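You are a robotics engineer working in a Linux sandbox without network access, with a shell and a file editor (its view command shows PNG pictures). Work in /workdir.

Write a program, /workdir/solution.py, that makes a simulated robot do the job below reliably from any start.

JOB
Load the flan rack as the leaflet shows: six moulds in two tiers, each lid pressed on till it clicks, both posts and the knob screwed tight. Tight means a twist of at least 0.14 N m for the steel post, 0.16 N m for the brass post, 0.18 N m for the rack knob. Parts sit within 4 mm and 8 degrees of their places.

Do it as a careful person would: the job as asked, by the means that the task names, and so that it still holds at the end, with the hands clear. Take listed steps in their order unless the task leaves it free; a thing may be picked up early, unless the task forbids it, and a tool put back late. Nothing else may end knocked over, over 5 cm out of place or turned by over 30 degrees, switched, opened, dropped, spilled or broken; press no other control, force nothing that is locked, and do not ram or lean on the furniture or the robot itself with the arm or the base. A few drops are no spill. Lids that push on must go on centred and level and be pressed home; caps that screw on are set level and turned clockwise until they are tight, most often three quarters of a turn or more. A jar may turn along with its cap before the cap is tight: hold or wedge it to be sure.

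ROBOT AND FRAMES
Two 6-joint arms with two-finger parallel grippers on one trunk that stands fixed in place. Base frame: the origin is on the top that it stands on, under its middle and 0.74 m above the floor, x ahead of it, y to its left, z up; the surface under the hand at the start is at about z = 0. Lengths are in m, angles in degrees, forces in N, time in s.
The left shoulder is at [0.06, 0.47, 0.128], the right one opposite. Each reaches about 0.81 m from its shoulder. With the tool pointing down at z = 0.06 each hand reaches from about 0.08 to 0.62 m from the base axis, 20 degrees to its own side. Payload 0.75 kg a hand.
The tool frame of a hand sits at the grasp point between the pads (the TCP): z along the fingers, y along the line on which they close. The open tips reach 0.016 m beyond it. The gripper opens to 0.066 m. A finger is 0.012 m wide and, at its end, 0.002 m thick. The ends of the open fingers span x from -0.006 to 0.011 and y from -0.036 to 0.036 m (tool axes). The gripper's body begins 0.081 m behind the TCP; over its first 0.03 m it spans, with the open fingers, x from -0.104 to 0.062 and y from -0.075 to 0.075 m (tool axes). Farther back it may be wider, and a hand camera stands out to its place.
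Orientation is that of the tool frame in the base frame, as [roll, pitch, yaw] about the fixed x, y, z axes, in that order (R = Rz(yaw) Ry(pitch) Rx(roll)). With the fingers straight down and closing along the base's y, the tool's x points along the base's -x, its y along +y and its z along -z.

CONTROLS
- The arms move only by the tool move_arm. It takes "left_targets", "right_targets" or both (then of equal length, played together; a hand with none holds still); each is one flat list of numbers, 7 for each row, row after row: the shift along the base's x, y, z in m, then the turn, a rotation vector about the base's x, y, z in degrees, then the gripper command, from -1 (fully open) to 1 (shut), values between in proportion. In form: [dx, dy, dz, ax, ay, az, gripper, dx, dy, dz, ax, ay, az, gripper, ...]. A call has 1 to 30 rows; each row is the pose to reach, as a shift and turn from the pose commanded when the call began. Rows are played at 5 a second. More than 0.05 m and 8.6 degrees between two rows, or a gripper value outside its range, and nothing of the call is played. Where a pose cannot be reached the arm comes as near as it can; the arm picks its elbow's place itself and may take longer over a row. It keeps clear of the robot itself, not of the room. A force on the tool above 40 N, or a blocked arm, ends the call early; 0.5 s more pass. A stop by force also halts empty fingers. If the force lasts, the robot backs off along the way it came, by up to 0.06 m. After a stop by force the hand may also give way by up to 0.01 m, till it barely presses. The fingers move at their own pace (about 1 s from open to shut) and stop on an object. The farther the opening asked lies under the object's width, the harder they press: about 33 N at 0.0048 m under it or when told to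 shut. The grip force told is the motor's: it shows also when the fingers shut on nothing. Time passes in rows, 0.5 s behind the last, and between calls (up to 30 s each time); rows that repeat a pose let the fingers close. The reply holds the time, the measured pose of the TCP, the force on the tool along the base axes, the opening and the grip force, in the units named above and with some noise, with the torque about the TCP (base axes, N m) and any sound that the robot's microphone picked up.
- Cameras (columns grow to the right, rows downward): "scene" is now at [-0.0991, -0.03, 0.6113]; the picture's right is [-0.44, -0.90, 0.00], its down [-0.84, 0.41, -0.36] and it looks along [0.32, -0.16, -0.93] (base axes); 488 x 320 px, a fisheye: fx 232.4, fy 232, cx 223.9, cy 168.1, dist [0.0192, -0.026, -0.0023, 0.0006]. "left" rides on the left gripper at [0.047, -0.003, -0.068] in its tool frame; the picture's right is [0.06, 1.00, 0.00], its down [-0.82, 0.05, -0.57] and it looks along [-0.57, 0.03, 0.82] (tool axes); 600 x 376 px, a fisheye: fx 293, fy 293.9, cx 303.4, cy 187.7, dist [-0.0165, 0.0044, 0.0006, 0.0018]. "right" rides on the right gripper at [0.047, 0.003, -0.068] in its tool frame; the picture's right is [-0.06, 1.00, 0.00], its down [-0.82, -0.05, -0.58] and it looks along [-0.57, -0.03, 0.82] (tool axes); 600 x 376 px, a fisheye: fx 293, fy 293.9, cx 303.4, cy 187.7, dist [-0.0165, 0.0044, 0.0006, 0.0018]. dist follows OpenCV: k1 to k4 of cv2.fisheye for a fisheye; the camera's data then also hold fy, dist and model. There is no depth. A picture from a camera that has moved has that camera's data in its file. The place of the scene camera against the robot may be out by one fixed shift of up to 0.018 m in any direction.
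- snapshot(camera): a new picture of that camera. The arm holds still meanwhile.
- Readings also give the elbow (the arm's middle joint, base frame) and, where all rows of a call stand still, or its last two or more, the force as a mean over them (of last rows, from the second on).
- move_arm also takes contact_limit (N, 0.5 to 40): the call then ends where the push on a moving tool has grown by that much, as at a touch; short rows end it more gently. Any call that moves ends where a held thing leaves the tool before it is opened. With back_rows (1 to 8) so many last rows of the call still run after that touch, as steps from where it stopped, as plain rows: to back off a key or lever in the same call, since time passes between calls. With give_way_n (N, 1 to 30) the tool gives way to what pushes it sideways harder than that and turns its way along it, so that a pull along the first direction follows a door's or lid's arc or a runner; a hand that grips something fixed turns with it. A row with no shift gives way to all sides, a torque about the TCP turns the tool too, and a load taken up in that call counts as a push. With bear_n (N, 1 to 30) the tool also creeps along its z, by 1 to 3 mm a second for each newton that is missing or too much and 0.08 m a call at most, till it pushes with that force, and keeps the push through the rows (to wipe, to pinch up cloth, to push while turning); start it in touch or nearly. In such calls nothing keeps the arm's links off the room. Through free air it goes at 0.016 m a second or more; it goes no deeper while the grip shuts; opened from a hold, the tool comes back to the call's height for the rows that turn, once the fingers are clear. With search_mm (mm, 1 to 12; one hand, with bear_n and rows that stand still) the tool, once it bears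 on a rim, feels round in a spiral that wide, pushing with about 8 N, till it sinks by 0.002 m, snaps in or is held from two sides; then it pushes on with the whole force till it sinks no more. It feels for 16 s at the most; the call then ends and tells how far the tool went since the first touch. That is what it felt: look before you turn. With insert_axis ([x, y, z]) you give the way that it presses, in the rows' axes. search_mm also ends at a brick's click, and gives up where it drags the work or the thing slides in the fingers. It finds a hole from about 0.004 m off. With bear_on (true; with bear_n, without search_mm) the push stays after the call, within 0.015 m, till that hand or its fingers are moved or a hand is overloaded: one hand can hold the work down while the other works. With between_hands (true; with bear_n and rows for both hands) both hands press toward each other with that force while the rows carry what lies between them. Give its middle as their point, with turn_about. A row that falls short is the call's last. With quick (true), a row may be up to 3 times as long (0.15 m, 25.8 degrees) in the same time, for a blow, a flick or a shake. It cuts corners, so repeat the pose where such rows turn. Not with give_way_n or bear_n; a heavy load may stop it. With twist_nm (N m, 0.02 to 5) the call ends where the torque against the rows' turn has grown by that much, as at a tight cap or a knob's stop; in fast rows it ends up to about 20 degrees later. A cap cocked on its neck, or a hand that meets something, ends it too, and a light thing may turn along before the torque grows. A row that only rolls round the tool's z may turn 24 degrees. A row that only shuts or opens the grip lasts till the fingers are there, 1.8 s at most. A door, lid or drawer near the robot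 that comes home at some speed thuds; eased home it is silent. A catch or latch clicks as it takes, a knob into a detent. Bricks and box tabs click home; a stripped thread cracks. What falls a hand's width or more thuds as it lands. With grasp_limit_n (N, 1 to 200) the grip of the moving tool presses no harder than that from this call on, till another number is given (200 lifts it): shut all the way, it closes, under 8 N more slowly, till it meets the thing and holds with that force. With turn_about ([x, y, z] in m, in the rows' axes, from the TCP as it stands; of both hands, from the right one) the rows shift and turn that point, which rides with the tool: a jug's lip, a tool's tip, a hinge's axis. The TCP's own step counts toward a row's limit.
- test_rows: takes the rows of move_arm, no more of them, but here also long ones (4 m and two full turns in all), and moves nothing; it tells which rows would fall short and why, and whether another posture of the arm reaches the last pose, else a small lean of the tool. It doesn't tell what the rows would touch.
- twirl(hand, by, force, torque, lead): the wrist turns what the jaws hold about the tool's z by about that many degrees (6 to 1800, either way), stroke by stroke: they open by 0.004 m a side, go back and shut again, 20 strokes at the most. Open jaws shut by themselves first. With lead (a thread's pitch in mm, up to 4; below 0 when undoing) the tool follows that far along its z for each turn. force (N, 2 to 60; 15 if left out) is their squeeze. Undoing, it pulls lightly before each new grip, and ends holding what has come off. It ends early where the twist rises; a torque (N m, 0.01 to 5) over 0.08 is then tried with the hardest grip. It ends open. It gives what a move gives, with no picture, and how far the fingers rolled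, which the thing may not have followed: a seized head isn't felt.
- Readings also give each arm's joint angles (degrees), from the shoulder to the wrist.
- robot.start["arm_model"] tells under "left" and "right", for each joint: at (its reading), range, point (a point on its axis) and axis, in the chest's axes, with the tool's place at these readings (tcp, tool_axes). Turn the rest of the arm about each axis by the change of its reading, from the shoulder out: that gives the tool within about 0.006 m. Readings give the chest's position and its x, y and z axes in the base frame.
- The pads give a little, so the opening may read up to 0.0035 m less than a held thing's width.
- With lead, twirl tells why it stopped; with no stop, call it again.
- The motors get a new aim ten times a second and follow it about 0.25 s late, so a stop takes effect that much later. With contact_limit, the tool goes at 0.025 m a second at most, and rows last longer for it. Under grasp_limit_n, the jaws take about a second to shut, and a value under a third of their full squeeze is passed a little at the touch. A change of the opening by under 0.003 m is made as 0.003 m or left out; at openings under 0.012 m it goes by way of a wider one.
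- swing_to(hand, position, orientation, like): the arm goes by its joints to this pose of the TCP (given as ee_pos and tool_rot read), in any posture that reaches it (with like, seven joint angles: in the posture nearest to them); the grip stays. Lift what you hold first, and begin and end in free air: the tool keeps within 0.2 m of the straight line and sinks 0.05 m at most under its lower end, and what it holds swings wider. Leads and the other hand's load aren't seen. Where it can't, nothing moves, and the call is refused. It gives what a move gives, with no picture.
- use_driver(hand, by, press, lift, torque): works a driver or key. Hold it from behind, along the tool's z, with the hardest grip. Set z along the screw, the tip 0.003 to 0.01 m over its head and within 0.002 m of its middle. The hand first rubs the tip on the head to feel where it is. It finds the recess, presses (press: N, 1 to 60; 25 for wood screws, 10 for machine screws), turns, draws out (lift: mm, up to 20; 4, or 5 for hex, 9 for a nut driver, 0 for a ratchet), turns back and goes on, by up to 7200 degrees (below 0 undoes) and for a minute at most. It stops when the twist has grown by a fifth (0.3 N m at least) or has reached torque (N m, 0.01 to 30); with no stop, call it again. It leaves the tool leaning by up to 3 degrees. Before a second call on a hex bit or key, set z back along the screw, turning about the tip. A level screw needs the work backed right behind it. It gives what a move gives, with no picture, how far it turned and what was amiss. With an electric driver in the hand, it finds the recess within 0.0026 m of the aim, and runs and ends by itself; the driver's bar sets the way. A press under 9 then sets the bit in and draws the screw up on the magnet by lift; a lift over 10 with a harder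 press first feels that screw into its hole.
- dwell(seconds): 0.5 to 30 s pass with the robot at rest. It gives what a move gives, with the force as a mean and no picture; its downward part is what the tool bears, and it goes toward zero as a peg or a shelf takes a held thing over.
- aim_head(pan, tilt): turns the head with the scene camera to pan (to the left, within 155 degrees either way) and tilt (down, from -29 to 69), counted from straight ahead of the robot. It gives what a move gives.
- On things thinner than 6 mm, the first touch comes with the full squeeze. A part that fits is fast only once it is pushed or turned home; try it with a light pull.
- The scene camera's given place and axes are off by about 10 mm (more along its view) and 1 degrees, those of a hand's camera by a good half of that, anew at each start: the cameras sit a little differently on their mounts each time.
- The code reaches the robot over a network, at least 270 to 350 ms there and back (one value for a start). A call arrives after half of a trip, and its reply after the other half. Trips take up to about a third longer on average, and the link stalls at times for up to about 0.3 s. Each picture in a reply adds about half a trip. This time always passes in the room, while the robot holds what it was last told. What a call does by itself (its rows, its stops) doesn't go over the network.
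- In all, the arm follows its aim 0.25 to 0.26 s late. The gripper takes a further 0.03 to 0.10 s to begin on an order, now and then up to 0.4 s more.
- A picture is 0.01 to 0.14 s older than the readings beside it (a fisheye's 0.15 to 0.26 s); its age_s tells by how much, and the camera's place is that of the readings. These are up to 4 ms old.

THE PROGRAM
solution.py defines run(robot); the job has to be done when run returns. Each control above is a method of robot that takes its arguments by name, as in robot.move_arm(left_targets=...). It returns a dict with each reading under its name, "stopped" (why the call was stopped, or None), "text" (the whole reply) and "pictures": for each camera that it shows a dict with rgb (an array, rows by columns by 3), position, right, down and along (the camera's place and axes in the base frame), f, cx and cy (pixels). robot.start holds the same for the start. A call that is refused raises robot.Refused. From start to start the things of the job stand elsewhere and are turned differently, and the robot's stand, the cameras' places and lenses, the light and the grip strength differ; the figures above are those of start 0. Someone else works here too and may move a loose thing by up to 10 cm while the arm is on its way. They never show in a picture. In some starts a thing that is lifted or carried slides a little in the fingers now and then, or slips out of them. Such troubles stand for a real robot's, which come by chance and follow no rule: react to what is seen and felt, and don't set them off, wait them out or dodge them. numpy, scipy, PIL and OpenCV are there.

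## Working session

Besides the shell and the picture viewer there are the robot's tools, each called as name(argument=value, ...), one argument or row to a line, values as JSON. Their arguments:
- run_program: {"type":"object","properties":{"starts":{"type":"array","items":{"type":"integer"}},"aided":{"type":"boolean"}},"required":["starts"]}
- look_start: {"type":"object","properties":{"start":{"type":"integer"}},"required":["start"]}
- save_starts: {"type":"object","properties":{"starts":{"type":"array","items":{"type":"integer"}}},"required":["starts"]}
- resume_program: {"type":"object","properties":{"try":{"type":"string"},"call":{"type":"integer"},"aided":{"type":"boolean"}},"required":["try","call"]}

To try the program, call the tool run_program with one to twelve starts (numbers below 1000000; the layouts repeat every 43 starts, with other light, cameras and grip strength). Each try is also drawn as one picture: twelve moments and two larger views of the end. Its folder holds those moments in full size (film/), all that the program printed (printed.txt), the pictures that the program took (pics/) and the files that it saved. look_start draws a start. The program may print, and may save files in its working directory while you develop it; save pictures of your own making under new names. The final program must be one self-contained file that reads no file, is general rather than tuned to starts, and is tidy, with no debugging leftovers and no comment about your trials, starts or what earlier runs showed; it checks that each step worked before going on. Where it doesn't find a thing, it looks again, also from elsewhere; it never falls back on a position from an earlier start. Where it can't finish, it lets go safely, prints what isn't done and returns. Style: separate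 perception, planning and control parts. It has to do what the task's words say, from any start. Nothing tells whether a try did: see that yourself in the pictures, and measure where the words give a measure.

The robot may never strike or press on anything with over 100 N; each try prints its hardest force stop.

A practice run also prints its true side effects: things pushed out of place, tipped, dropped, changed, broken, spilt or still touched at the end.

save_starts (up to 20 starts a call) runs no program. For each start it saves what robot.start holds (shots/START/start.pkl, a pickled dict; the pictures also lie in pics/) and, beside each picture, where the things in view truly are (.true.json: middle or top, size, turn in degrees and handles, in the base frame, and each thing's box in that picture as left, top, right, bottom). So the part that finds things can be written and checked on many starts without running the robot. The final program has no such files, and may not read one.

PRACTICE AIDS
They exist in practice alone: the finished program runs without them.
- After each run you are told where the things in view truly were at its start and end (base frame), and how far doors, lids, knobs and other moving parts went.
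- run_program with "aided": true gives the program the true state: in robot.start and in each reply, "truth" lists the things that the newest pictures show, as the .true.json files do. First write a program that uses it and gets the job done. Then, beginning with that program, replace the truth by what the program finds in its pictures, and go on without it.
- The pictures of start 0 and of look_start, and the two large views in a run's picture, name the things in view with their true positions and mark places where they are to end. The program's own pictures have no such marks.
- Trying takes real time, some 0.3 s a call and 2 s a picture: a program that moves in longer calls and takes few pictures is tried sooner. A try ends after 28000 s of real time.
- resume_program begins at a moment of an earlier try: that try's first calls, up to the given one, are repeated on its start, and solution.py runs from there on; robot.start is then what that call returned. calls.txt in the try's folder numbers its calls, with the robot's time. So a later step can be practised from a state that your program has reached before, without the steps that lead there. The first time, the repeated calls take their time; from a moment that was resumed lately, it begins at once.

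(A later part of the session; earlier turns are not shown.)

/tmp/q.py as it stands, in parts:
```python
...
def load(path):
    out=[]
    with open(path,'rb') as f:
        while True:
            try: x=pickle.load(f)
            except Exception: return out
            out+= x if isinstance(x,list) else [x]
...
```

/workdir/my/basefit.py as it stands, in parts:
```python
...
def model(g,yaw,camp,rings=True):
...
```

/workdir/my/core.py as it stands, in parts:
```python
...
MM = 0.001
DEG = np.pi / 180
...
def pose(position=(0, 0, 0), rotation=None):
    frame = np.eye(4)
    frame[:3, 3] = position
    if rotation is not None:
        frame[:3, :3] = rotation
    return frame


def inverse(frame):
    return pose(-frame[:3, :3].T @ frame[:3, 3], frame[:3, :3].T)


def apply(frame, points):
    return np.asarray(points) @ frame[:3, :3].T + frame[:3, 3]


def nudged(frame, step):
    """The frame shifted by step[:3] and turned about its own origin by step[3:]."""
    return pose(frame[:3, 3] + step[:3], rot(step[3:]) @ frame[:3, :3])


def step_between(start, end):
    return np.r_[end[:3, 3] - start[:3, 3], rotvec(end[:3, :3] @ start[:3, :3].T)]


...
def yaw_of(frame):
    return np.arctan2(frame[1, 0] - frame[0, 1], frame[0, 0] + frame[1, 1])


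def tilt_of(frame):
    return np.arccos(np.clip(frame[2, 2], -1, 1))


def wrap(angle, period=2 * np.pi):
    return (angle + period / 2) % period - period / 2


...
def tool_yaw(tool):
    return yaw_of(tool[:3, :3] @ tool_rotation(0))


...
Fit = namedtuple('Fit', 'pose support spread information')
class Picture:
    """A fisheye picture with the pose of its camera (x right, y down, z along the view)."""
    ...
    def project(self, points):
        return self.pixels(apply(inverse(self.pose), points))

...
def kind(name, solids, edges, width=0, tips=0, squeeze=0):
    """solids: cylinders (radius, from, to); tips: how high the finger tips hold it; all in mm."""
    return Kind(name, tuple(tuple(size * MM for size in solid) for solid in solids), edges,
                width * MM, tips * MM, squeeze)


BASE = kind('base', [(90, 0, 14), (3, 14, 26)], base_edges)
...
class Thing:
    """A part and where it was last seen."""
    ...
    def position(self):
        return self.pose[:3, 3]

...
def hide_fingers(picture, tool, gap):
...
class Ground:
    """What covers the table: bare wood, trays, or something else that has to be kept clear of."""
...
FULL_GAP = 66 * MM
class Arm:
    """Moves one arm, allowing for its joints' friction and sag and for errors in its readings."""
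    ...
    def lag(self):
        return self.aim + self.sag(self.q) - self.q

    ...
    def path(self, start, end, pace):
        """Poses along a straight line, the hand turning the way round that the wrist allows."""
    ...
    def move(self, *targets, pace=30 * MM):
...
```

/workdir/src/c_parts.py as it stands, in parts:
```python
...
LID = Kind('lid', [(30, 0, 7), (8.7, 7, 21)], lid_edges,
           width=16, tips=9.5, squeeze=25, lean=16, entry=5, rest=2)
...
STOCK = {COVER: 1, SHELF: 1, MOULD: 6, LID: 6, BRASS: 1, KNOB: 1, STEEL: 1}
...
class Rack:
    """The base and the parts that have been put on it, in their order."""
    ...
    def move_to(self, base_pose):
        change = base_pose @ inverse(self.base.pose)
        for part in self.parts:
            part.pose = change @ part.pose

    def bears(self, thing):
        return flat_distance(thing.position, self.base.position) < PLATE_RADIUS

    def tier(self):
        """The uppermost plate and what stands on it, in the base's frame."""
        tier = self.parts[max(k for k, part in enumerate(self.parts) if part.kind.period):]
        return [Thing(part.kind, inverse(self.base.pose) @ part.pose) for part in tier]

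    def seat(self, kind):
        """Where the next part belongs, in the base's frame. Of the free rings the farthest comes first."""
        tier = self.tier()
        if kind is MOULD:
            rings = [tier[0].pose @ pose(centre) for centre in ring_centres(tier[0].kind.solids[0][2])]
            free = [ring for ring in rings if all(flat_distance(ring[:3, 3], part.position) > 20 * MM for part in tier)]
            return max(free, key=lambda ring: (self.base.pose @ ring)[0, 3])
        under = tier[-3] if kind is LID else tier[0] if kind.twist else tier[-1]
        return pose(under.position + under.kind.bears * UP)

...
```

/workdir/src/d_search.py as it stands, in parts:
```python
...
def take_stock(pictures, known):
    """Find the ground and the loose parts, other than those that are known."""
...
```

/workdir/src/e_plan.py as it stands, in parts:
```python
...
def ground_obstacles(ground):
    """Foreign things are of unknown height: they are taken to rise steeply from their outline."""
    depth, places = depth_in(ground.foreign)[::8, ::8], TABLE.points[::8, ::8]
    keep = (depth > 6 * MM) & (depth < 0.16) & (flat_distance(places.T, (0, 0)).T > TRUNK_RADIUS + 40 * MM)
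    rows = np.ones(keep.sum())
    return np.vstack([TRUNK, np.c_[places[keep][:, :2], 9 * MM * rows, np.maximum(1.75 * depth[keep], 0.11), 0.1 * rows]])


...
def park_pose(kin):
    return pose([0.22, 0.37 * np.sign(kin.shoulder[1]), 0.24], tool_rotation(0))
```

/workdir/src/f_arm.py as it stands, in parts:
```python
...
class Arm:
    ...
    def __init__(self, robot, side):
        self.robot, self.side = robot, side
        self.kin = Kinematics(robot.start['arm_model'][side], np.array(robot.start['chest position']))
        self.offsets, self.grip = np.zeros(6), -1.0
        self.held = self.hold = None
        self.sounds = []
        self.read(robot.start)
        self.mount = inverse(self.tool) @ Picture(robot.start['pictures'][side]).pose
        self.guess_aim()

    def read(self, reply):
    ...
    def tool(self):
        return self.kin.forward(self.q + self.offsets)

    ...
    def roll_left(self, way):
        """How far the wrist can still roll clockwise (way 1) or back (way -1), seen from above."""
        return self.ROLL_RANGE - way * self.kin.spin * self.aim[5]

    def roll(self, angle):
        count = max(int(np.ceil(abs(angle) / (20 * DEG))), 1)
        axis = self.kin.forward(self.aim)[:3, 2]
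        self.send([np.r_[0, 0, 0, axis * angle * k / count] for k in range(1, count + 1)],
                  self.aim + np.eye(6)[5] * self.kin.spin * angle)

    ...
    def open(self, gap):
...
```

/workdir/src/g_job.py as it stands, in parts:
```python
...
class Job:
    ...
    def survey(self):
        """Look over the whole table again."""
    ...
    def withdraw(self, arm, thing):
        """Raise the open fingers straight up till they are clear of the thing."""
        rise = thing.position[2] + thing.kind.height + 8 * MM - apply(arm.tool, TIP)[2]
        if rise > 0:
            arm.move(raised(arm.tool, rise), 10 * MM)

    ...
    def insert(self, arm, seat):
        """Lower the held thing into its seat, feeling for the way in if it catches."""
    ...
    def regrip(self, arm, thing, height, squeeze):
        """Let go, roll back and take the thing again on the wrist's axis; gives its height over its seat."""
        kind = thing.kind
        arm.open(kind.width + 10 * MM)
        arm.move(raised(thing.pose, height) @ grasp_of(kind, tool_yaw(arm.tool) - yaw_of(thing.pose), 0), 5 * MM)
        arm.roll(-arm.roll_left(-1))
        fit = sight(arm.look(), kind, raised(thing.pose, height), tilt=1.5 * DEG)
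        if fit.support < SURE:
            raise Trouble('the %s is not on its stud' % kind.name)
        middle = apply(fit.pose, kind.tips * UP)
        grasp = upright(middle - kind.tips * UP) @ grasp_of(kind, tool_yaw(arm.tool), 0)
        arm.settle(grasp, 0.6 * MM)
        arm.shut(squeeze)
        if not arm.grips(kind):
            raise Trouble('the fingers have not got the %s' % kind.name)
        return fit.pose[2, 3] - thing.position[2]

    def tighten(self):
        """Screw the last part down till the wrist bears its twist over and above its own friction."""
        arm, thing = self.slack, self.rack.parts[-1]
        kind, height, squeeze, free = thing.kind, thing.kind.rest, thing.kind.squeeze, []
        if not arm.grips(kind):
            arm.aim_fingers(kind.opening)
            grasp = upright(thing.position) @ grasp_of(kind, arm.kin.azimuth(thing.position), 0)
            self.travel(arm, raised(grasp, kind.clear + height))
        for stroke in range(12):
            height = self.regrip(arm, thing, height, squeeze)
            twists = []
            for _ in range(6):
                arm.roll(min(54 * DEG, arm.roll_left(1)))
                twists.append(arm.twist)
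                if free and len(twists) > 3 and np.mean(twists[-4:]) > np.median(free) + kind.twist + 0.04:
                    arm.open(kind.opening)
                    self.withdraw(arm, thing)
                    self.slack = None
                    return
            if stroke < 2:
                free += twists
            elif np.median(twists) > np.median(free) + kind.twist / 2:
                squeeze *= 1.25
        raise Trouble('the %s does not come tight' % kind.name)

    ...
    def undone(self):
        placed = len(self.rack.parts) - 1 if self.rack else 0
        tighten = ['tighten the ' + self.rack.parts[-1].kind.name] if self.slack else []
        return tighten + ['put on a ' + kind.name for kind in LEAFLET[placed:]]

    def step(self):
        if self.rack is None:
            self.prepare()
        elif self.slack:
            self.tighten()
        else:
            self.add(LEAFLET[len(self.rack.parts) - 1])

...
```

```bash
cd /workdir && ls runs/008_start1/pics | head -5; ls runs/008_start1/pics | wc -l; ls runs/009_start0/pics | head -4; head -3 runs/009_start0/calls.txt; grep -n snapshot runs/009_start0/calls.txt | head -3
python - <<'E'
def sub(path, a, b, n=1):
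    s=open(path).read(); assert s.count(a)>=1, (path,a); open(path,'w').write(s.replace(a,b) if n==0 else s.replace(a,b,n))
sub('src/c_parts.py', "        under = tier[-3] if kind is LID else tier[0] if kind.twist else tier[-1]\n",
 "        under = tier[-3] if kind is LID else tier[0] if kind.twist else next(p for p in tier if p.kind.twist)\n")
sub('src/g_job.py', "        arm.roll(-arm.roll_left(-1))\n", "        for share in (1 / 3, 1 / 2, 1):\n            arm.roll(-share * arm.roll_left(-1))\n            arm.idle_twists.append(-arm.twist)\n")
sub('src/f_arm.py', "        self.sounds = []\n", "        self.sounds, self.idle_twists = [], []\n")
sub('src/g_job.py', "kind, height, squeeze, free = thing.kind, thing.kind.rest, thing.kind.squeeze, []", "kind, height, squeeze = thing.kind, thing.kind.rest, thing.kind.squeeze")
sub('src/g_job.py', '''            twists = []
            for _ in range(6):
                arm.roll(min(54 * DEG, arm.roll_left(1)))
                twists.append(arm.twist)
                if free and len(twists) > 3 and np.mean(twists[-4:]) > np.median(free) + kind.twist + 0.04:
                    arm.open(kind.opening)
                    self.withdraw(arm, thing)
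                    self.slack = None
                    return
            if stroke < 2:
                free += twists
            elif np.median(twists) > np.median(free) + kind.twist / 2:
                squeeze *= 1.25
''', '''            twists = []
            for _ in range(6):
                arm.roll(min(54 * DEG, arm.roll_left(1)))
                twists.append(arm.twist - np.mean(arm.idle_twists))
                if len(twists) > 3 and np.mean(twists[-4:]) > kind.twist + 0.04:
                    arm.open(kind.opening)
                    self.withdraw(arm, thing)
                    self.slack = None
                    return
            if np.mean(twists[:3]) > kind.twist / 2:
                squeeze *= 1.25
''')
sub('src/g_job.py', "for stroke in range(12):", "for _ in range(12):")
E
cat > dev/harness.py <<'E'


# ---- dev harness ----
import pickle, traceback, os, time, re, builtins
LOGF = TRACE = None
def _load(run):
    out = []
    with open('/workdir/runs/%s/log.pkl' % run, 'rb') as f:
        while True:
            try: x = pickle.load(f)
            except Exception: break
            for cam, p in ((x.get('r') or {}).get('pictures') or {}).items():
                if 'rgb' not in p: p.setdefault('path', '/workdir/runs/%s/pics/%03d_%s.png' % (run, x['n'], cam))
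            out.append(x)
    return out
def _unpack(r):
    if not r.get('pictures'): return r
    return dict(r, pictures={k: p if 'rgb' in p else dict(p, rgb=cv2.imread(p['path'])[..., ::-1]) for k, p in r['pictures'].items()})
def note(kind, **kw):
    if kind == 'call' and kw.get('r') and kw['r'].get('pictures'):
        kw['r'] = dict(kw['r'], pictures={k: {a: b for a, b in p.items() if a != 'rgb'} for k, p in kw['r']['pictures'].items()})
    if LOGF: pickle.dump(dict(kind=kind, **kw), LOGF); LOGF.flush()
def say(*a):
    if TRACE:
        builtins.print('#%d' % REC.n, *['%.2f' % x if isinstance(x, (float, np.floating)) else x for x in a], file=TRACE, flush=True)
def print(*a):
    say('!!', *a); builtins.print('#%d' % REC.n, *[str(x)[:150] for x in a])
_PLAIN = re.compile(r"^(t|(left|right)_[a-z_ ]+|chest \w+|head pan, tilt|(left|right) joints allow.*?):")
class Recorder:
    def __init__(s, robot, past=(), start=None):
        s.robot, s.past, s.n, s.truth, s.t = robot, list(past), 0, [], 0
        s.start = start or robot.start
        s.Refused = getattr(robot, 'Refused', Exception)
        note('start', r=s.start, n=0)
    def __getattr__(s, name):
        def call(**kw):
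            s.n += 1
            if s.past:
                l = s.past.pop(0)
                assert l['name'] == name, ('replay differs', s.n, l['name'], name)
                if l.get('refused'):
                    note('call', name=name, kw=kw, refused=l['refused'], n=s.n); raise s.Refused(l['refused'])
                r = _unpack(l['r'])
            else:
                try: r = getattr(s.robot, name)(**kw)
                except s.Refused as e:
                    note('call', name=name, kw=kw, refused=str(e), n=s.n); say('   REFUSED', name, str(e)[:300]); raise
            ex = [l for l in r['text'].split('\n') if l.strip() and not _PLAIN.match(l)] if name != 'snapshot' else []
            if ex: say('     >', name, ' | '.join(ex)[:400])
            note('call', name=name, kw=kw, r=r, n=s.n); s.last = r; s.t = r.get('t', s.t)
            if r.get('truth'): s.truth = r['truth']
            return r
        return call
_fit_edges, _LASTFIT = fit_edges, [None]
def fit_edges(picture, model, guess, sigma, reaches, covered=None):
    f = _fit_edges(picture, model, guess, sigma, reaches, covered); _LASTFIT[0] = (model, covered, f); return f
def _traced(name, guess_of):
    inner = globals()[name]
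    def outer(picture, *a, **kw):
        f = inner(picture, *a, **kw); model, covered, _ = _LASTFIT[0]
        P = np.vstack([apply(f.pose, e.points) for e in model(apply(inverse(f.pose), picture.pose[:3, 3]))])
        if covered: P = P[~covered(P)]
        label, guess = guess_of(*a, **kw); d = step_between(guess, f.pose)
        note('fit', n=REC.n, name=name + ' ' + label, fit=tuple(f), guess=guess, cam=picture.pose.copy(), shot=getattr(picture, 'shot', None), pixels=picture.project(P).astype(np.float32), hand=(picture.camera, picture.joints, picture.gap))
        say('    ', name, label, 'shot', getattr(picture, 'shot', None), 'sup', f.support, f.matches, 'd', d[:3] / MM, d[3:] / DEG)
        return f
    globals()[name] = outer
_traced('sight', lambda kind, guess, *a, **k: (kind.name, guess))
_traced('sight_held', lambda kind, tool, hold: (kind.name, tool @ hold))
_traced('sight_rack', lambda rack, *a, **k: ('rack', rack.base.pose))
def _after(cls, name, fn, before=None):
    inner = getattr(cls, name)
    def outer(self, *a, **kw):
        if before: before(self, *a, **kw)
        r = inner(self, *a, **kw)
        if fn: fn(self, r, *a, **kw)
        return r
    setattr(cls, name, outer)
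_TRUE = {'mould': 'flan mould', 'lid': 'mould lid', 'shelf': 'rack shelf', 'cover': 'rack cover', 'steel post': 'steel post', 'base': 'flan rack base'}
def _true(thing):
    T = [t for t in REC.truth if t['name'] == _TRUE.get(thing.kind.name)]
    return min(T, key=lambda t: np.linalg.norm(np.r_[t['centre'][:2], t['foot_top_z'][0]] - thing.position), default=None)
def _true_text(job, thing):
    t, b = _true(thing), _true(job.rack.base)
    if not t: return ''
    s = 'true %s z %.1f tilt %s yaw %s' % (np.array(t['centre'][:2]) / MM, t['foot_top_z'][0] / MM, t['tilt'], t['yaw'])
    if b and job.rack.bears(thing):
        d = np.array(t['centre'][:2]) - b['centre'][:2]
        s += ' r %.1f ang %.1f dyaw %.1f base %s %s' % (np.hypot(*d) / MM, wrap(np.arctan2(d[1], d[0]) - (b['yaw'] + 30) * DEG, 120 * DEG) / DEG, wrap((t['yaw'] - b['yaw']) * DEG, thing.kind.period or 7) / DEG, np.array(b['centre'][:2]) / MM, b['yaw'])
    return s
def _move_text(m): return '%s %s at %s lean %.0f yaw %.0f cost %.0f' % (m.arm.side, m.thing.kind.name, m.thing.position / MM, tilt_of(-m.grasp) / DEG, tool_yaw(m.thing.pose @ m.grasp) / DEG, m.cost)
_after(Arm, 'look', lambda s, p: setattr(p, 'shot', REC.n))
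_after(Arm, 'settle', lambda s, r, target, *a, **k: say('     settle', step_between(target, s.tool)[:3] / MM, 'elbow %.0f' % (s.q[2] / DEG), 'bias', s.bias / DEG))
_after(Arm, 'shut', lambda s, r, *a: say('     shut gap', s.gap / MM, 'N', s.squeeze))
_after(Arm, 'roll', lambda s, r, angle: say('       roll %.0f twist' % (angle / DEG), s.twist, 'F', np.array(REC.last[s.side + '_contact_force'])))
_after(Arm, 'press', lambda s, r, force, *a, **k: say('     press', force, k, 'z', s.tool[2, 3] / MM))
_after(Job, 'step', None, lambda s: say('=== t %.0f cpu %.0f' % (REC.t, time.process_time()), s.undone()[0], len(s.undone())))
_after(Job, 'choose', lambda s, r, kind, target: say('  choose', _move_text(r[0]), 'spot', None if r[1] is None else r[1][:2, 3] / MM, 'seat', target[:3, 3] / MM))
_after(Job, 'take', lambda s, r, *a: say('  took', _move_text(r), _true_text(s, r.thing)))
_after(Job, 'insert', lambda s, r, arm, seat: say('  inserted', step_between(s.rack.base.pose @ seat, arm.tool @ arm.hold)[:3] / MM, arm.sounds))
_after(Job, 'inspect', lambda s, r, arm, thing, seat: say('  placed', _true_text(s, thing)))
_after(Job, 'regrip', lambda s, r, arm, thing, h, sq: say('   regrip h', r / MM, 'N', sq, _true_text(s, thing), '| plate', _true_text(s, [p for p in s.rack.parts if p.kind.period][-1])))
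_after(Job, 'note_stock', lambda s, r, p: (say('  stock', '; '.join('%s %s' % (t.kind.name, (t.position / MM).round()) for t in s.loose), 'base', s.rack.base.position / MM, yaw_of(s.rack.base.pose) / DEG, 'offsets', *[a.offsets / DEG for a in s.arms]), note('stock', n=REC.n, ground=s.ground.__dict__, loose=[(t.kind.name, t.pose) for t in s.loose])))
np.set_printoptions(precision=1, suppress=True, linewidth=200, sign=' ')
_job = run
def run(robot):
    global REC, LOGF, TRACE
    cv2.setNumThreads(1)
    LOGF, TRACE = open('log.pkl', 'wb'), open('trace.txt', 'w')
    past, start = (), None
    if RESUME:
        L = _load(RESUME[0])
        past, start = [l for l in L if l['kind'] == 'call'][:RESUME[1]], L[0]['r']
    REC = Recorder(robot, past, start)
    try: _job(REC)
    except Exception: say(traceback.format_exc()); builtins.print(traceback.format_exc()[-600:])
    finally:
        say('end t %.0f cpu %.0f' % (REC.t, time.process_time())); LOGF.close(); TRACE.close()
E
cat > my/build.sh <<'E'
# usage: build.sh [RUN CALL | final]
cd /workdir; cat src/[a-g]_*.py > my/core.py
if [ "$1" = final ]; then cp my/core.py solution.py
else ( cat my/core.py; if [ -n "$1" ]; then echo "RESUME = ('$1', $2)"; else echo "RESUME = None"; fi; cat dev/harness.py ) > solution.py; fi
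python -c "import ast;ast.parse(open('solution.py').read())"; python -m pyflakes my/core.py 2>/dev/null
E
sh my/build.sh; python -c "import pyflakes" ; python -c "import solution"
```

```text
317_right.json
317_right.png
322_right.json
322_right.png
334_right.json
78
000_left.json
000_left.png
000_right.json
000_right.png
1 0.9 s swing_to
2 2.0 s swing_to
3 5.1 s move_arm
6:6 10.1 s snapshot
8:8 13.3 s snapshot
10:10 16.1 s snapshotTraceback (most recent call last):
  File "<string>", line 1, in <module>
    import pyflakes
ModuleNotFoundError: No module named 'pyflakes'
```

```bash
cd /workdir && cat my/sv.py; cat > my/stock.py <<'E'
import sys,time,pickle; sys.path.insert(0,'/workdir/my')
from core import *
np.set_printoptions(precision=1,suppress=True,linewidth=200)
D=pickle.load(open('/workdir/my/survey.pkl','rb')); out={}
for s in D:
    P=[]
    for i,(d,tool,mount,gap) in enumerate(D[s]['pics']):
        if i%12<7:
            p=Picture(d); p.camera=i//12; p.pose=tool@mount; hide_fingers(p,tool,gap); P.append(p)
    t0=time.time(); base=Thing(BASE,D[s]['base']); G,found=take_stock(P,[base])
    out[s]=(base.pose,G.__dict__,[(t.kind.name,t.pose) for t in found])
    print(s,'%.1fs'%(time.time()-t0),len(found),[(t.kind.name[:2],int(t.position[2]*1000)) for t in found if t.position[2]<.003])
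pickle.dump(out,open('/workdir/my/stock.pkl','wb'))
E
python my/stock.py
```

```text
import sys; sys.path.insert(0,'/workdir/my')
from fits import *
L,C=load(sys.argv[1])
ims=[]
for s in [l for l in L if l['kind']=='survey']:
    for n,tool,mount,raw in s['shots']:
        ims.append(cv2.resize(np.ascontiguousarray(data_of(C,n)['rgb'][::-1,::-1,::-1]),None,fx=.8,fy=.8,interpolation=cv2.INTER_AREA))
sc=[n for n,l in C.items() if l['name']=='snapshot' and l['kw']['camera']=='scene']
for n in sc: ims.append(np.ascontiguousarray(data_of(C,n)['rgb'][:300,:480,::-1]))
sheet(ims,4)
0 9.3s 17 [('mo', 0), ('li', 0)]
2 8.9s 17 [('mo', 0), ('li', 0)]
3 9.2s 17 [('li', 0)]
4 9.3s 17 [('mo', 0), ('mo', 0), ('li', 0)]
5 8.7s 17 [('mo', 0), ('li', 0)]
7 9.2s 17 [('mo', 0), ('kn', 0)]
9 9.3s 17 [('mo', 0), ('li', 0)]
11 8.8s 17 [('mo', 0)]
12 9.3s 17 [('mo', 0), ('li', 0)]
14 9.1s 17 [('li', 0)]
16 8.9s 17 [('mo', 0), ('li', 0)]
18 8.8s 17 [('mo', 0), ('li', 0)]
```

```bash
cd /workdir && cat > my/dry.py <<'E'
"""Dry run of planning and control against an ideal robot; perception returns its guess."""
import sys,time,pickle; sys.path.insert(0,'/workdir/my')
import core
from core import *
np.set_printoptions(precision=0,suppress=True,linewidth=200)
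S=pickle.load(open('/workdir/my/stock.pkl','rb'))
KINDS={k.name:k for k in STOCK}
core.sight=lambda p,k,g,*a,**kw: Fit(g,1,99,None)
core.sight_held=lambda p,k,t,h: Fit(t@h,1,99,None)
core.sight_rack=lambda p,r,*a,**kw: Fit(r.base.pose,1,99,None)
core.likeliest_place=lambda *a: None
Arm.look=lambda s: None
T=[0]
def send(s,steps,aim,**o):
    T[0]+=len(steps)*.2+.9
    last=np.zeros(6)
    for st in steps:
        d=step_between(nudged(np.eye(4),last),nudged(np.eye(4),st)); last=st
        if np.linalg.norm(d[:3])>.05 or (np.linalg.norm(d[3:])>8.6*DEG and np.linalg.norm(d[:3])>1e-9): print('ROW',d[:3]/MM,d[3:]/DEG)
    assert len(steps)<=30
    s.aim=aim; lag=s.lag(); s.q=s.q+np.sign(lag)*np.maximum(abs(lag)-s.FRICTION,0)
    s.gap=max(FULL_GAP*(1-s.grip)/2,W[0]); s.squeeze=30; s.twist=.5 if s.aim[5]*s.kin.spin>0 and len(s.idle_twists)%15==0 else 0
    if 'bear_n' in o: s.sounds.append('snap')
Arm.send=send
W=[0]
class R:
    class Refused(Exception): pass
def go(s,verbose):
    R.start=pickle.load(open('/workdir/shots/%d/start.pkl'%s,'rb')); job=Job(R); T[0]=0
    b,g,L=S[s]; job.rack=Rack(Thing(BASE,b)); job.ground=Ground.__new__(Ground); job.ground.__dict__=g
    job.loose=[Thing(KINDS[n],p.copy()) for n,p in L]; job.fixed=ground_obstacles(job.ground)
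    for a in job.arms:
        a.aim_known=True; a.move(park_pose(a.kin))
    ch=job.choose; log=[]
    def choose(k,t):
        m,sp=ch(k,t); W[0]=k.width
        log.append('%s%s%s%.0f/%.0f'%(k.name[:2],m.arm.side[0].upper(),'*' if sp is not None else '',tilt_of(-m.grasp)/DEG,m.cost)); return m,sp
    job.choose=choose; t0=time.process_time()
    try:
        while job.undone(): job.step()
    except Trouble as e:
        log.append('TROUBLE %s'%e)
        if verbose: raise
    print(s,'cpu %.0f t %.0f'%(time.process_time()-t0,T[0]),' '.join(log),flush=True)
if __name__=='__main__':
    for s in (map(int,sys.argv[1:]) if sys.argv[1:] else S): go(s,len(sys.argv)==2)
E
python my/dry.py
```

```text
0 cpu 11 t 1073 moL*0/0 moR0/0 moL0/0 moL12/40 liR0/76 liR0/76 liR0/76 stL*0/0 stR0/38 shL12/48 brR0/0 moL*0/0 moR0/1 moL0/5 moL*0/0 moR0/0 liR0/76 liR0/79 liR0/87 coR0/5 knR0/0
2 cpu 11 t 1032 moL12/36 moL0/0 moR12/36 liR0/76 liR0/76 liR0/76 stL*0/0 stR0/37 shL8/29 brR0/0 moL*0/0 moR0/0 moL0/0 moL*0/5 moR0/0 liR0/76 liR0/76 liR8/101 coR0/4 knR0/0
3 cpu 14 t 1118 moR16/48 moL*0/0 moR0/0 moL4/12 liR4/88 liR0/76 liR0/76 stL*0/0 stR0/39 shL*0/0 shR0/6 brR0/1 moL*0/0 moR8/47 moL*0/0 moR0/0 moL8/31 liR8/111 liR0/79 liR8/102 coR0/8 knR0/14
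4 cpu 12 t 1104 moR4/12 moR8/34 moL*0/0 moR0/0 liR0/76 liR0/76 liR0/76 stL*0/0 stR0/41 shL24/87 brR0/0 moL*0/0 moR0/2 moL*0/1 moR0/1 moL*8/24 moR0/2 liR0/76 liR0/80 liR0/82 coR0/5 knR0/0
5 cpu 11 t 1012 moL0/0 moR12/41 moL0/0 liR0/76 liR0/76 liR0/76 stL*0/0 stR0/41 shL8/29 brR0/0 moL0/4 moL*0/0 moR0/1 moL4/16 liR0/79 liR4/90 liR12/136 coR0/5 knR0/0
7 cpu 11 t 1024 moR12/36 moL0/0 moL4/17 liR0/76 liR0/76 liR0/76 stL*0/0 stR0/39 shL4/27 brR0/0 moL*0/6 moR0/3 moL0/1 moL16/53 liR0/77 liR0/76 liR0/84 coR0/5 knR0/1042
9 cpu 12 t 1018 moR0/10 moR12/36 moL8/35 liR0/76 liR0/76 liR0/76 stL*0/0 stR0/40 shL20/66 brR0/0 moL12/38 moR12/38 moL*0/0 moR0/3 liR0/85 liR4/93 liR4/101 coR0/5 knR0/3
11 cpu 11 t 1071 moL*0/0 moR0/0 moL0/0 moL8/25 liR0/76 liR0/76 liR0/76 stL*0/0 stR0/38 shL12/43 brR0/0 moL*0/0 moR0/2 moL0/1 moL*0/1 moR0/0 liR0/77 liR0/76 liR0/88 coR0/5 knR0/0
12 cpu 12 t 1028 moR0/11 moL0/1 moR12/36 liR0/76 liR0/76 liR0/76 stL*0/0 stR0/37 shL20/65 brR0/0 moL*0/0 moR0/0 moL8/25 moL*4/21 moR0/0 liR0/81 liR0/85 liR16/138 coR0/5 knR0/0
14 cpu 13 t 1120 moL*0/0 moR0/0 moL0/1 moL*0/0 moR0/0 liR0/76 liR0/76 liR0/76 stL*0/0 stR0/37 shL*0/0 shR0/5 brR0/0 moL*0/0 moR0/6 moL8/24 moL*0/2 moR0/0 liR4/88 liR0/80 liR4/88 coR0/5 knR0/2
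16 cpu 11 t 1009 moR12/37 moL0/2 moL4/12 liR0/76 liR0/76 liR0/76 stL*0/0 stR0/41 shL12/47 brR0/0 moL*0/0 moR0/2 moL8/24 moL12/37 liR0/77 liR0/78 liR4/93 coR0/5 knR0/0
18 cpu 9 t 870 moR8/24 moL0/0 moL0/1 liR0/76 liR0/76 liR0/76 stL*0/0 stR0/41 shL8/33 brR0/0 moL*0/0 moR0/1 moL0/6 moL8/25 liR0/76 liR0/77 liR4/89 coR0/5 TROUBLE the cover does not sit in its place
```

```bash
cd /workdir && cat > my/sub.py <<'E'
def sub(path, a, b, n=1):
    s=open('/workdir/'+path).read(); assert s.count(a)>=1, (path,a); open('/workdir/'+path,'w').write(s.replace(a,b) if n==0 else s.replace(a,b,n))
E
python - <<'E'
import sys; sys.path.insert(0,'my')
from sub import sub
sub('src/c_parts.py','''        change = base_pose @ inverse(self.base.pose)
        for part in self.parts:
            part.pose = change @ part.pose
''','''        for part in self.parts[1:]:
            part.pose = base_pose @ inverse(self.base.pose) @ part.pose
        self.base.pose = base_pose
''')
E
sh my/build.sh; python my/dry.py 18 | cut -c1-250
```

```text
18 cpu 9 t 1010 moR8/24 moL0/0 moL0/1 liR0/76 liR0/76 liR0/76 stL*0/0 stR0/41 shL8/33 brR0/0 moL*0/0 moR0/1 moL0/6 moL8/25 liR0/76 liR0/77 liR4/89 coR0/5 knR0/0
```

run_program(
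  starts=[0,3,5,7],
  aided=true,
)

```text
start 0: the program ran to its end; ended at 2118 s after 1105 calls; force stops 0; side effects: none; picture: runs/010_start0/film.png
truly, at the start (base frame, m): flan rack base middle [0.331, -0.063, 0.013], turned -170.0 degrees; flan mould middle [0.226, 0.27, 0.027], turned 71.0 degrees; flan mould middle [0.156, 0.152, 0.021], turned -176.0 degrees; flan mould middle [0.233, 0.16, 0.027], turned -90.0 degrees; flan mould middle [0.298, 0.1, 0.027], turned -90.0 degrees; flan mould middle [0.384, 0.1, 0.027], turned -90.0 degrees; flan mould middle [0.462, 0.131, 0.027], turned 26.0 degrees; rack shelf middle [0.406, 0.282, 0.013], turned -90.0 degrees; rack cover middle [0.406, -0.422, 0.013], turned -90.0 degrees; mould lid middle [0.233, -0.48, 0.017], turned -90.0 degrees; mould lid middle [0.233, -0.39, 0.017], turned -90.0 degrees; mould lid middle [0.084, -0.242, 0.011], turned -167.0 degrees; mould lid middle [0.268, -0.231, 0.017], turned 145.0 degrees; mould lid middle [0.384, -0.24, 0.017], turned -90.0 degrees; mould lid middle [0.468, -0.24, 0.017], turned -90.0 degrees; steel post middle [0.312, 0.168, 0.052], turned -90.0 degrees
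truly, at the end (base frame, m): flan rack base middle [0.341, -0.078, 0.013], turned 176.0 degrees; flan mould middle [0.387, -0.109, 0.035], turned 4.0 degrees; flan mould middle [0.344, -0.022, 0.035], turned -172.0 degrees; flan mould middle [0.291, -0.103, 0.035], turned -114.0 degrees; flan mould middle [0.338, -0.021, 0.106], turned -87.0 degrees; flan mould middle [0.294, -0.107, 0.106], turned -32.0 degrees; rack shelf middle [0.341, -0.077, 0.089], turned -178.0 degrees; rack cover middle [0.341, -0.079, 0.16], turned -40.0 degrees; mould lid middle [0.338, -0.021, 0.132], turned 3.0 degrees; mould lid middle [0.291, -0.103, 0.062], turned -75.0 degrees; mould lid middle [0.344, -0.022, 0.062], turned 161.0 degrees; mould lid middle [0.294, -0.107, 0.132], turned -27.0 degrees; rack knob middle [0.418, -0.3, 0.021], turned -90.0 degrees; lid tray middle [0.348, -0.36, 0.006], turned -90.0 degrees; yellow t-shirt middle [0.391, 0.518, 0.037], its own corners (two of the hem, then the upper outer ends) [[0.388, 0.522, 0.029], [0.397, 0.513, 0.006], [0.413, 0.587, 0.006], [0.402, 0.438, 0.026]], the middle of its top edge [0.453, 0.522, 0.01], 21% lying open; mould tray middle [0.348, 0.22, 0.006], turned -90.0 degrees
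#92 Trouble: the mould does not sit in its place.
#212 Trouble: the lid does not click.
#581 Trouble: the right arm was stopped: stopped in row 3 (right hand): the held thing left the tool; the commanded pose is now the measured one.
#760 Trouble: the lid does not click.
#822 Trouble: the lid does not click.
#954 Trouble: the cover does not sit in its place.
#984 Trouble: the rack is not in view.
#1014 Trouble: the rack is not in view.
#1044 Trouble: the rack is not in view.
#1074 Trouble: the rack is not in view.
#1104 Trouble: the rack is not in view.
#1105 Not done: put on a cover, put on a knob.

start 3: the program ran to its end; ended at 948 s after 482 calls; force stops 6, the hardest at 52 N; side effects: flan lid4 is still touched; picture: runs/010_start3/film.png
truly, at the start (base frame, m): flan rack base middle [0.379, -0.065, 0.013], turned 3.0 degrees; flan mould middle [0.233, 0.34, 0.027], turned -90.0 degrees; flan mould middle [0.233, 0.25, 0.027], turned -90.0 degrees; flan mould middle [0.22, 0.157, 0.027], turned 129.0 degrees; flan mould middle [0.298, 0.1, 0.027], turned -90.0 degrees; flan mould middle [0.385, 0.089, 0.027], turned -136.0 degrees; flan mould middle [0.468, 0.1, 0.027], turned -90.0 degrees; rack shelf middle [0.406, 0.282, 0.013], turned -90.0 degrees; rack cover middle [0.406, -0.422, 0.013], turned -90.0 degrees; mould lid middle [0.233, -0.48, 0.017], turned -90.0 degrees; mould lid middle [0.233, -0.39, 0.017], turned -90.0 degrees; mould lid middle [0.053, -0.198, 0.011], turned 118.0 degrees; mould lid middle [0.298, -0.24, 0.017], turned -90.0 degrees; mould lid middle [0.384, -0.24, 0.017], turned -90.0 degrees; mould lid middle [0.468, -0.24, 0.017], turned -90.0 degrees; steel post middle [0.312, 0.168, 0.052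], turned -90.0 degrees
truly, at the end (base frame, m): flan rack base middle [0.38, -0.064, 0.013], turned 3.0 degrees; flan mould middle [0.233, 0.34, 0.027], turned -90.0 degrees; flan mould middle [0.384, -0.133, 0.042], turned -144.0 degrees; flan mould middle [0.22, 0.157, 0.027], turned 129.0 degrees; flan mould middle [0.427, -0.034, 0.035], turned -110.0 degrees; flan mould middle [0.39, -0.231, 0.027], turned -165.0 degrees; flan mould middle [0.468, 0.1, 0.027], turned -90.0 degrees; rack shelf middle [0.406, 0.282, 0.013], turned -90.0 degrees; rack cover middle [0.406, -0.422, 0.013], turned -90.0 degrees; mould lid middle [0.233, -0.48, 0.017], turned -90.0 degrees; mould lid middle [0.383, -0.157, 0.055], turned -45.0 degrees; mould lid middle [0.427, -0.034, 0.062], turned 77.0 degrees; mould lid middle [0.298, -0.24, 0.017], turned -90.0 degrees; mould lid middle [0.389, -0.231, 0.054], turned -92.0 degrees; mould lid middle [0.468, -0.24, 0.017], turned -90.0 degrees; steel post middle [0.312, 0.168, 0.052], turned -90.0 degrees
#165 Trouble: the lid does not click.
#227 Trouble: the lid does not click.
#287 Trouble: the lid does not click.
#374 Trouble: the lid does not click.
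#457 Trouble: the lid does not click.
#462 Trouble: the right arm was stopped: stopped in row 5 (right hand): the force on the tool passed its limit at 52 N (the readings are from after the sto
#466 Trouble: the right arm was stopped: stopped in row 4 (right hand): the force on the tool passed its limit at 47 N (the readings are from after the sto
#470 Trouble: the right arm was stopped: stopped in row 4 (right hand): the force on the tool passed its limit at 50 N (the readings are from after the sto
#474 Trouble: the right arm was stopped: stopped in row 4 (right hand): the force on the tool passed its limit at 48 N (the readings are from after the sto
#478 Trouble: the right arm was stopped: stopped in row 4 (right hand): the force on the tool passed its limit at 48 N (the readings are from after the sto
#482 Trouble: the right arm was stopped: stopped in row 4 (right hand): the force on the tool passed its limit at 46 N (the readings are from after the sto
#482 Not done: put on a lid, put on a steel post, put on a shelf, put on a brass post, put on a mould, put on a mould, put on a mould, put on a lid, put on

start 5: the program ran to its end; ended at 952 s after 469 calls; force stops 0; side effects: none; picture: runs/010_start5/film.png
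truly, at the start (base frame, m): flan rack base middle [0.273, -0.067, 0.013], turned -92.0 degrees; flan mould middle [0.233, 0.34, 0.027], turned -90.0 degrees; flan mould middle [0.233, 0.25, 0.027], turned -90.0 degrees; flan mould middle [0.165, 0.136, 0.021], turned -113.0 degrees; flan mould middle [0.298, 0.1, 0.027], turned -90.0 degrees; flan mould middle [0.385, 0.13, 0.027], turned -22.0 degrees; flan mould middle [0.468, 0.1, 0.027], turned -90.0 degrees; rack shelf middle [0.378, 0.287, 0.013], turned -88.0 degrees; rack cover middle [0.406, -0.422, 0.013], turned -90.0 degrees; mould lid middle [0.233, -0.48, 0.017], turned -90.0 degrees; mould lid middle [0.233, -0.39, 0.017], turned -90.0 degrees; mould lid middle [0.123, -0.343, 0.011], turned -64.0 degrees; mould lid middle [0.298, -0.24, 0.017], turned -90.0 degrees; mould lid middle [0.384, -0.24, 0.017], turned -90.0 degrees; mould lid middle [0.468, -0.24, 0.017], turned -90.0 degrees; steel post middle [0.312, 0.168, 0.052], turned -90.0 degrees
truly, at the end (base frame, m): flan rack base middle [0.273, -0.068, 0.013], turned -93.0 degrees; flan mould middle [0.217, -0.065, 0.035], turned -123.0 degrees; flan mould middle [0.303, -0.02, 0.035], turned -104.0 degrees; flan mould middle [0.299, -0.117, 0.035], turned -145.0 degrees; flan mould middle [0.298, 0.1, 0.027], turned -90.0 degrees; flan mould middle [0.385, 0.13, 0.027], turned -22.0 degrees; flan mould middle [0.468, 0.1, 0.027], turned -90.0 degrees; rack shelf middle [0.378, 0.287, 0.013], turned -88.0 degrees; rack cover middle [0.406, -0.422, 0.013], turned -90.0 degrees; mould lid middle [0.233, -0.48, 0.017], turned -90.0 degrees; mould lid middle [0.303, -0.02, 0.062], turned -51.0 degrees; mould lid middle [0.123, -0.343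, 0.011], turned -64.0 degrees; mould lid middle [0.298, -0.24, 0.017], turned -90.0 degrees; mould lid middle [0.384, -0.24, 0.017], turned -90.0 degrees; mould lid middle [0.468, -0.24, 0.017], turned -90.0 degrees; steel post middle [0.312, 0.168, 0.052], turned -90.0 degrees
#164 Trouble: the lid does not sit in its place.
#216 Trouble: the lid does not click.
#273 Trouble: the lid does not click.
#332 Trouble: the lid does not click.
#393 Trouble: the lid does not click.
#458 Trouble: the lid does not click.
#469 Not done: put on a lid, put on a lid, put on a lid, put on a steel post, put on a shelf, put on a brass post, put on a mould, put on a mould, put on a

start 7: the program ran to its end; ended at 1241 s after 642 calls; force stops 0; side effects: none; picture: runs/010_start7/film.png
truly, at the start (base frame, m): flan rack base middle [0.248, -0.065, 0.013], turned -178.0 degrees; flan mould middle [0.235, 0.357, 0.027], turned -7.0 degrees; flan mould middle [0.233, 0.25, 0.027], turned -90.0 degrees; flan mould middle [0.159, 0.136, 0.021], turned -107.0 degrees; flan mould middle [0.298, 0.1, 0.027], turned -90.0 degrees; flan mould middle [0.384, 0.1, 0.027], turned -90.0 degrees; flan mould middle [0.468, 0.1, 0.027], turned -90.0 degrees; rack shelf middle [0.406, 0.282, 0.013], turned -90.0 degrees; rack cover middle [0.406, -0.422, 0.013], turned -90.0 degrees; mould lid middle [0.233, -0.48, 0.017], turned -90.0 degrees; mould lid middle [0.233, -0.39, 0.017], turned -90.0 degrees; mould lid middle [0.233, -0.3, 0.017], turned -90.0 degrees; mould lid middle [0.298, -0.24, 0.017], turned -90.0 degrees; mould lid middle [0.384, -0.24, 0.017], turned -90.0 degrees; mould lid middle [0.468, -0.24, 0.017], turned -90.0 degrees; steel post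 middle [0.312, 0.168, 0.052], turned -90.0 degrees
truly, at the end (base frame, m): flan rack base middle [0.247, -0.067, 0.013], turned -178.0 degrees; flan mould middle [0.235, 0.357, 0.027], turned -7.0 degrees; flan mould middle [0.233, 0.25, 0.027], turned -90.0 degrees; flan mould middle [0.297, -0.093, 0.035], turned -127.0 degrees; flan mould middle [0.2, -0.097, 0.035], turned -111.0 degrees; flan mould middle [0.245, -0.011, 0.035], turned -109.0 degrees; flan mould middle [0.468, 0.1, 0.027], turned -90.0 degrees; rack shelf middle [0.247, -0.067, 0.091], turned -179.0 degrees; rack cover middle [0.406, -0.422, 0.013], turned -90.0 degrees; mould lid middle [0.233, -0.48, 0.017], turned -90.0 degrees; mould lid middle [0.245, -0.011, 0.062], turned -60.0 degrees; mould lid middle [0.298, -0.24, 0.017], turned -90.0 degrees; mould lid middle [0.2, -0.097, 0.062], turned -69.0 degrees; mould lid middle [0.468, -0.24, 0.017], turned -90.0 degrees; steel post middle [0.247, -0.067, 0.06], turned 69.0 degrees; brass post middle [0.265, -0.115, 0.091], turned -149.0 degrees
#145 Trouble: the lid does not click.
#449 Trouble: the brass post is not on its stud.
#489 Trouble: the brass post is not on its stud.
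#529 Trouble: the brass post is not on its stud.
#561 Trouble: the rack is not in view.
#599 Trouble: the brass post is not on its stud.
#639 Trouble: the brass post is not on its stud.
#642 Not done: tighten the brass post, put on a mould, put on a mould, put on a mould, put on a lid, put on a lid, put on a lid, put on a cover, put on a k
```

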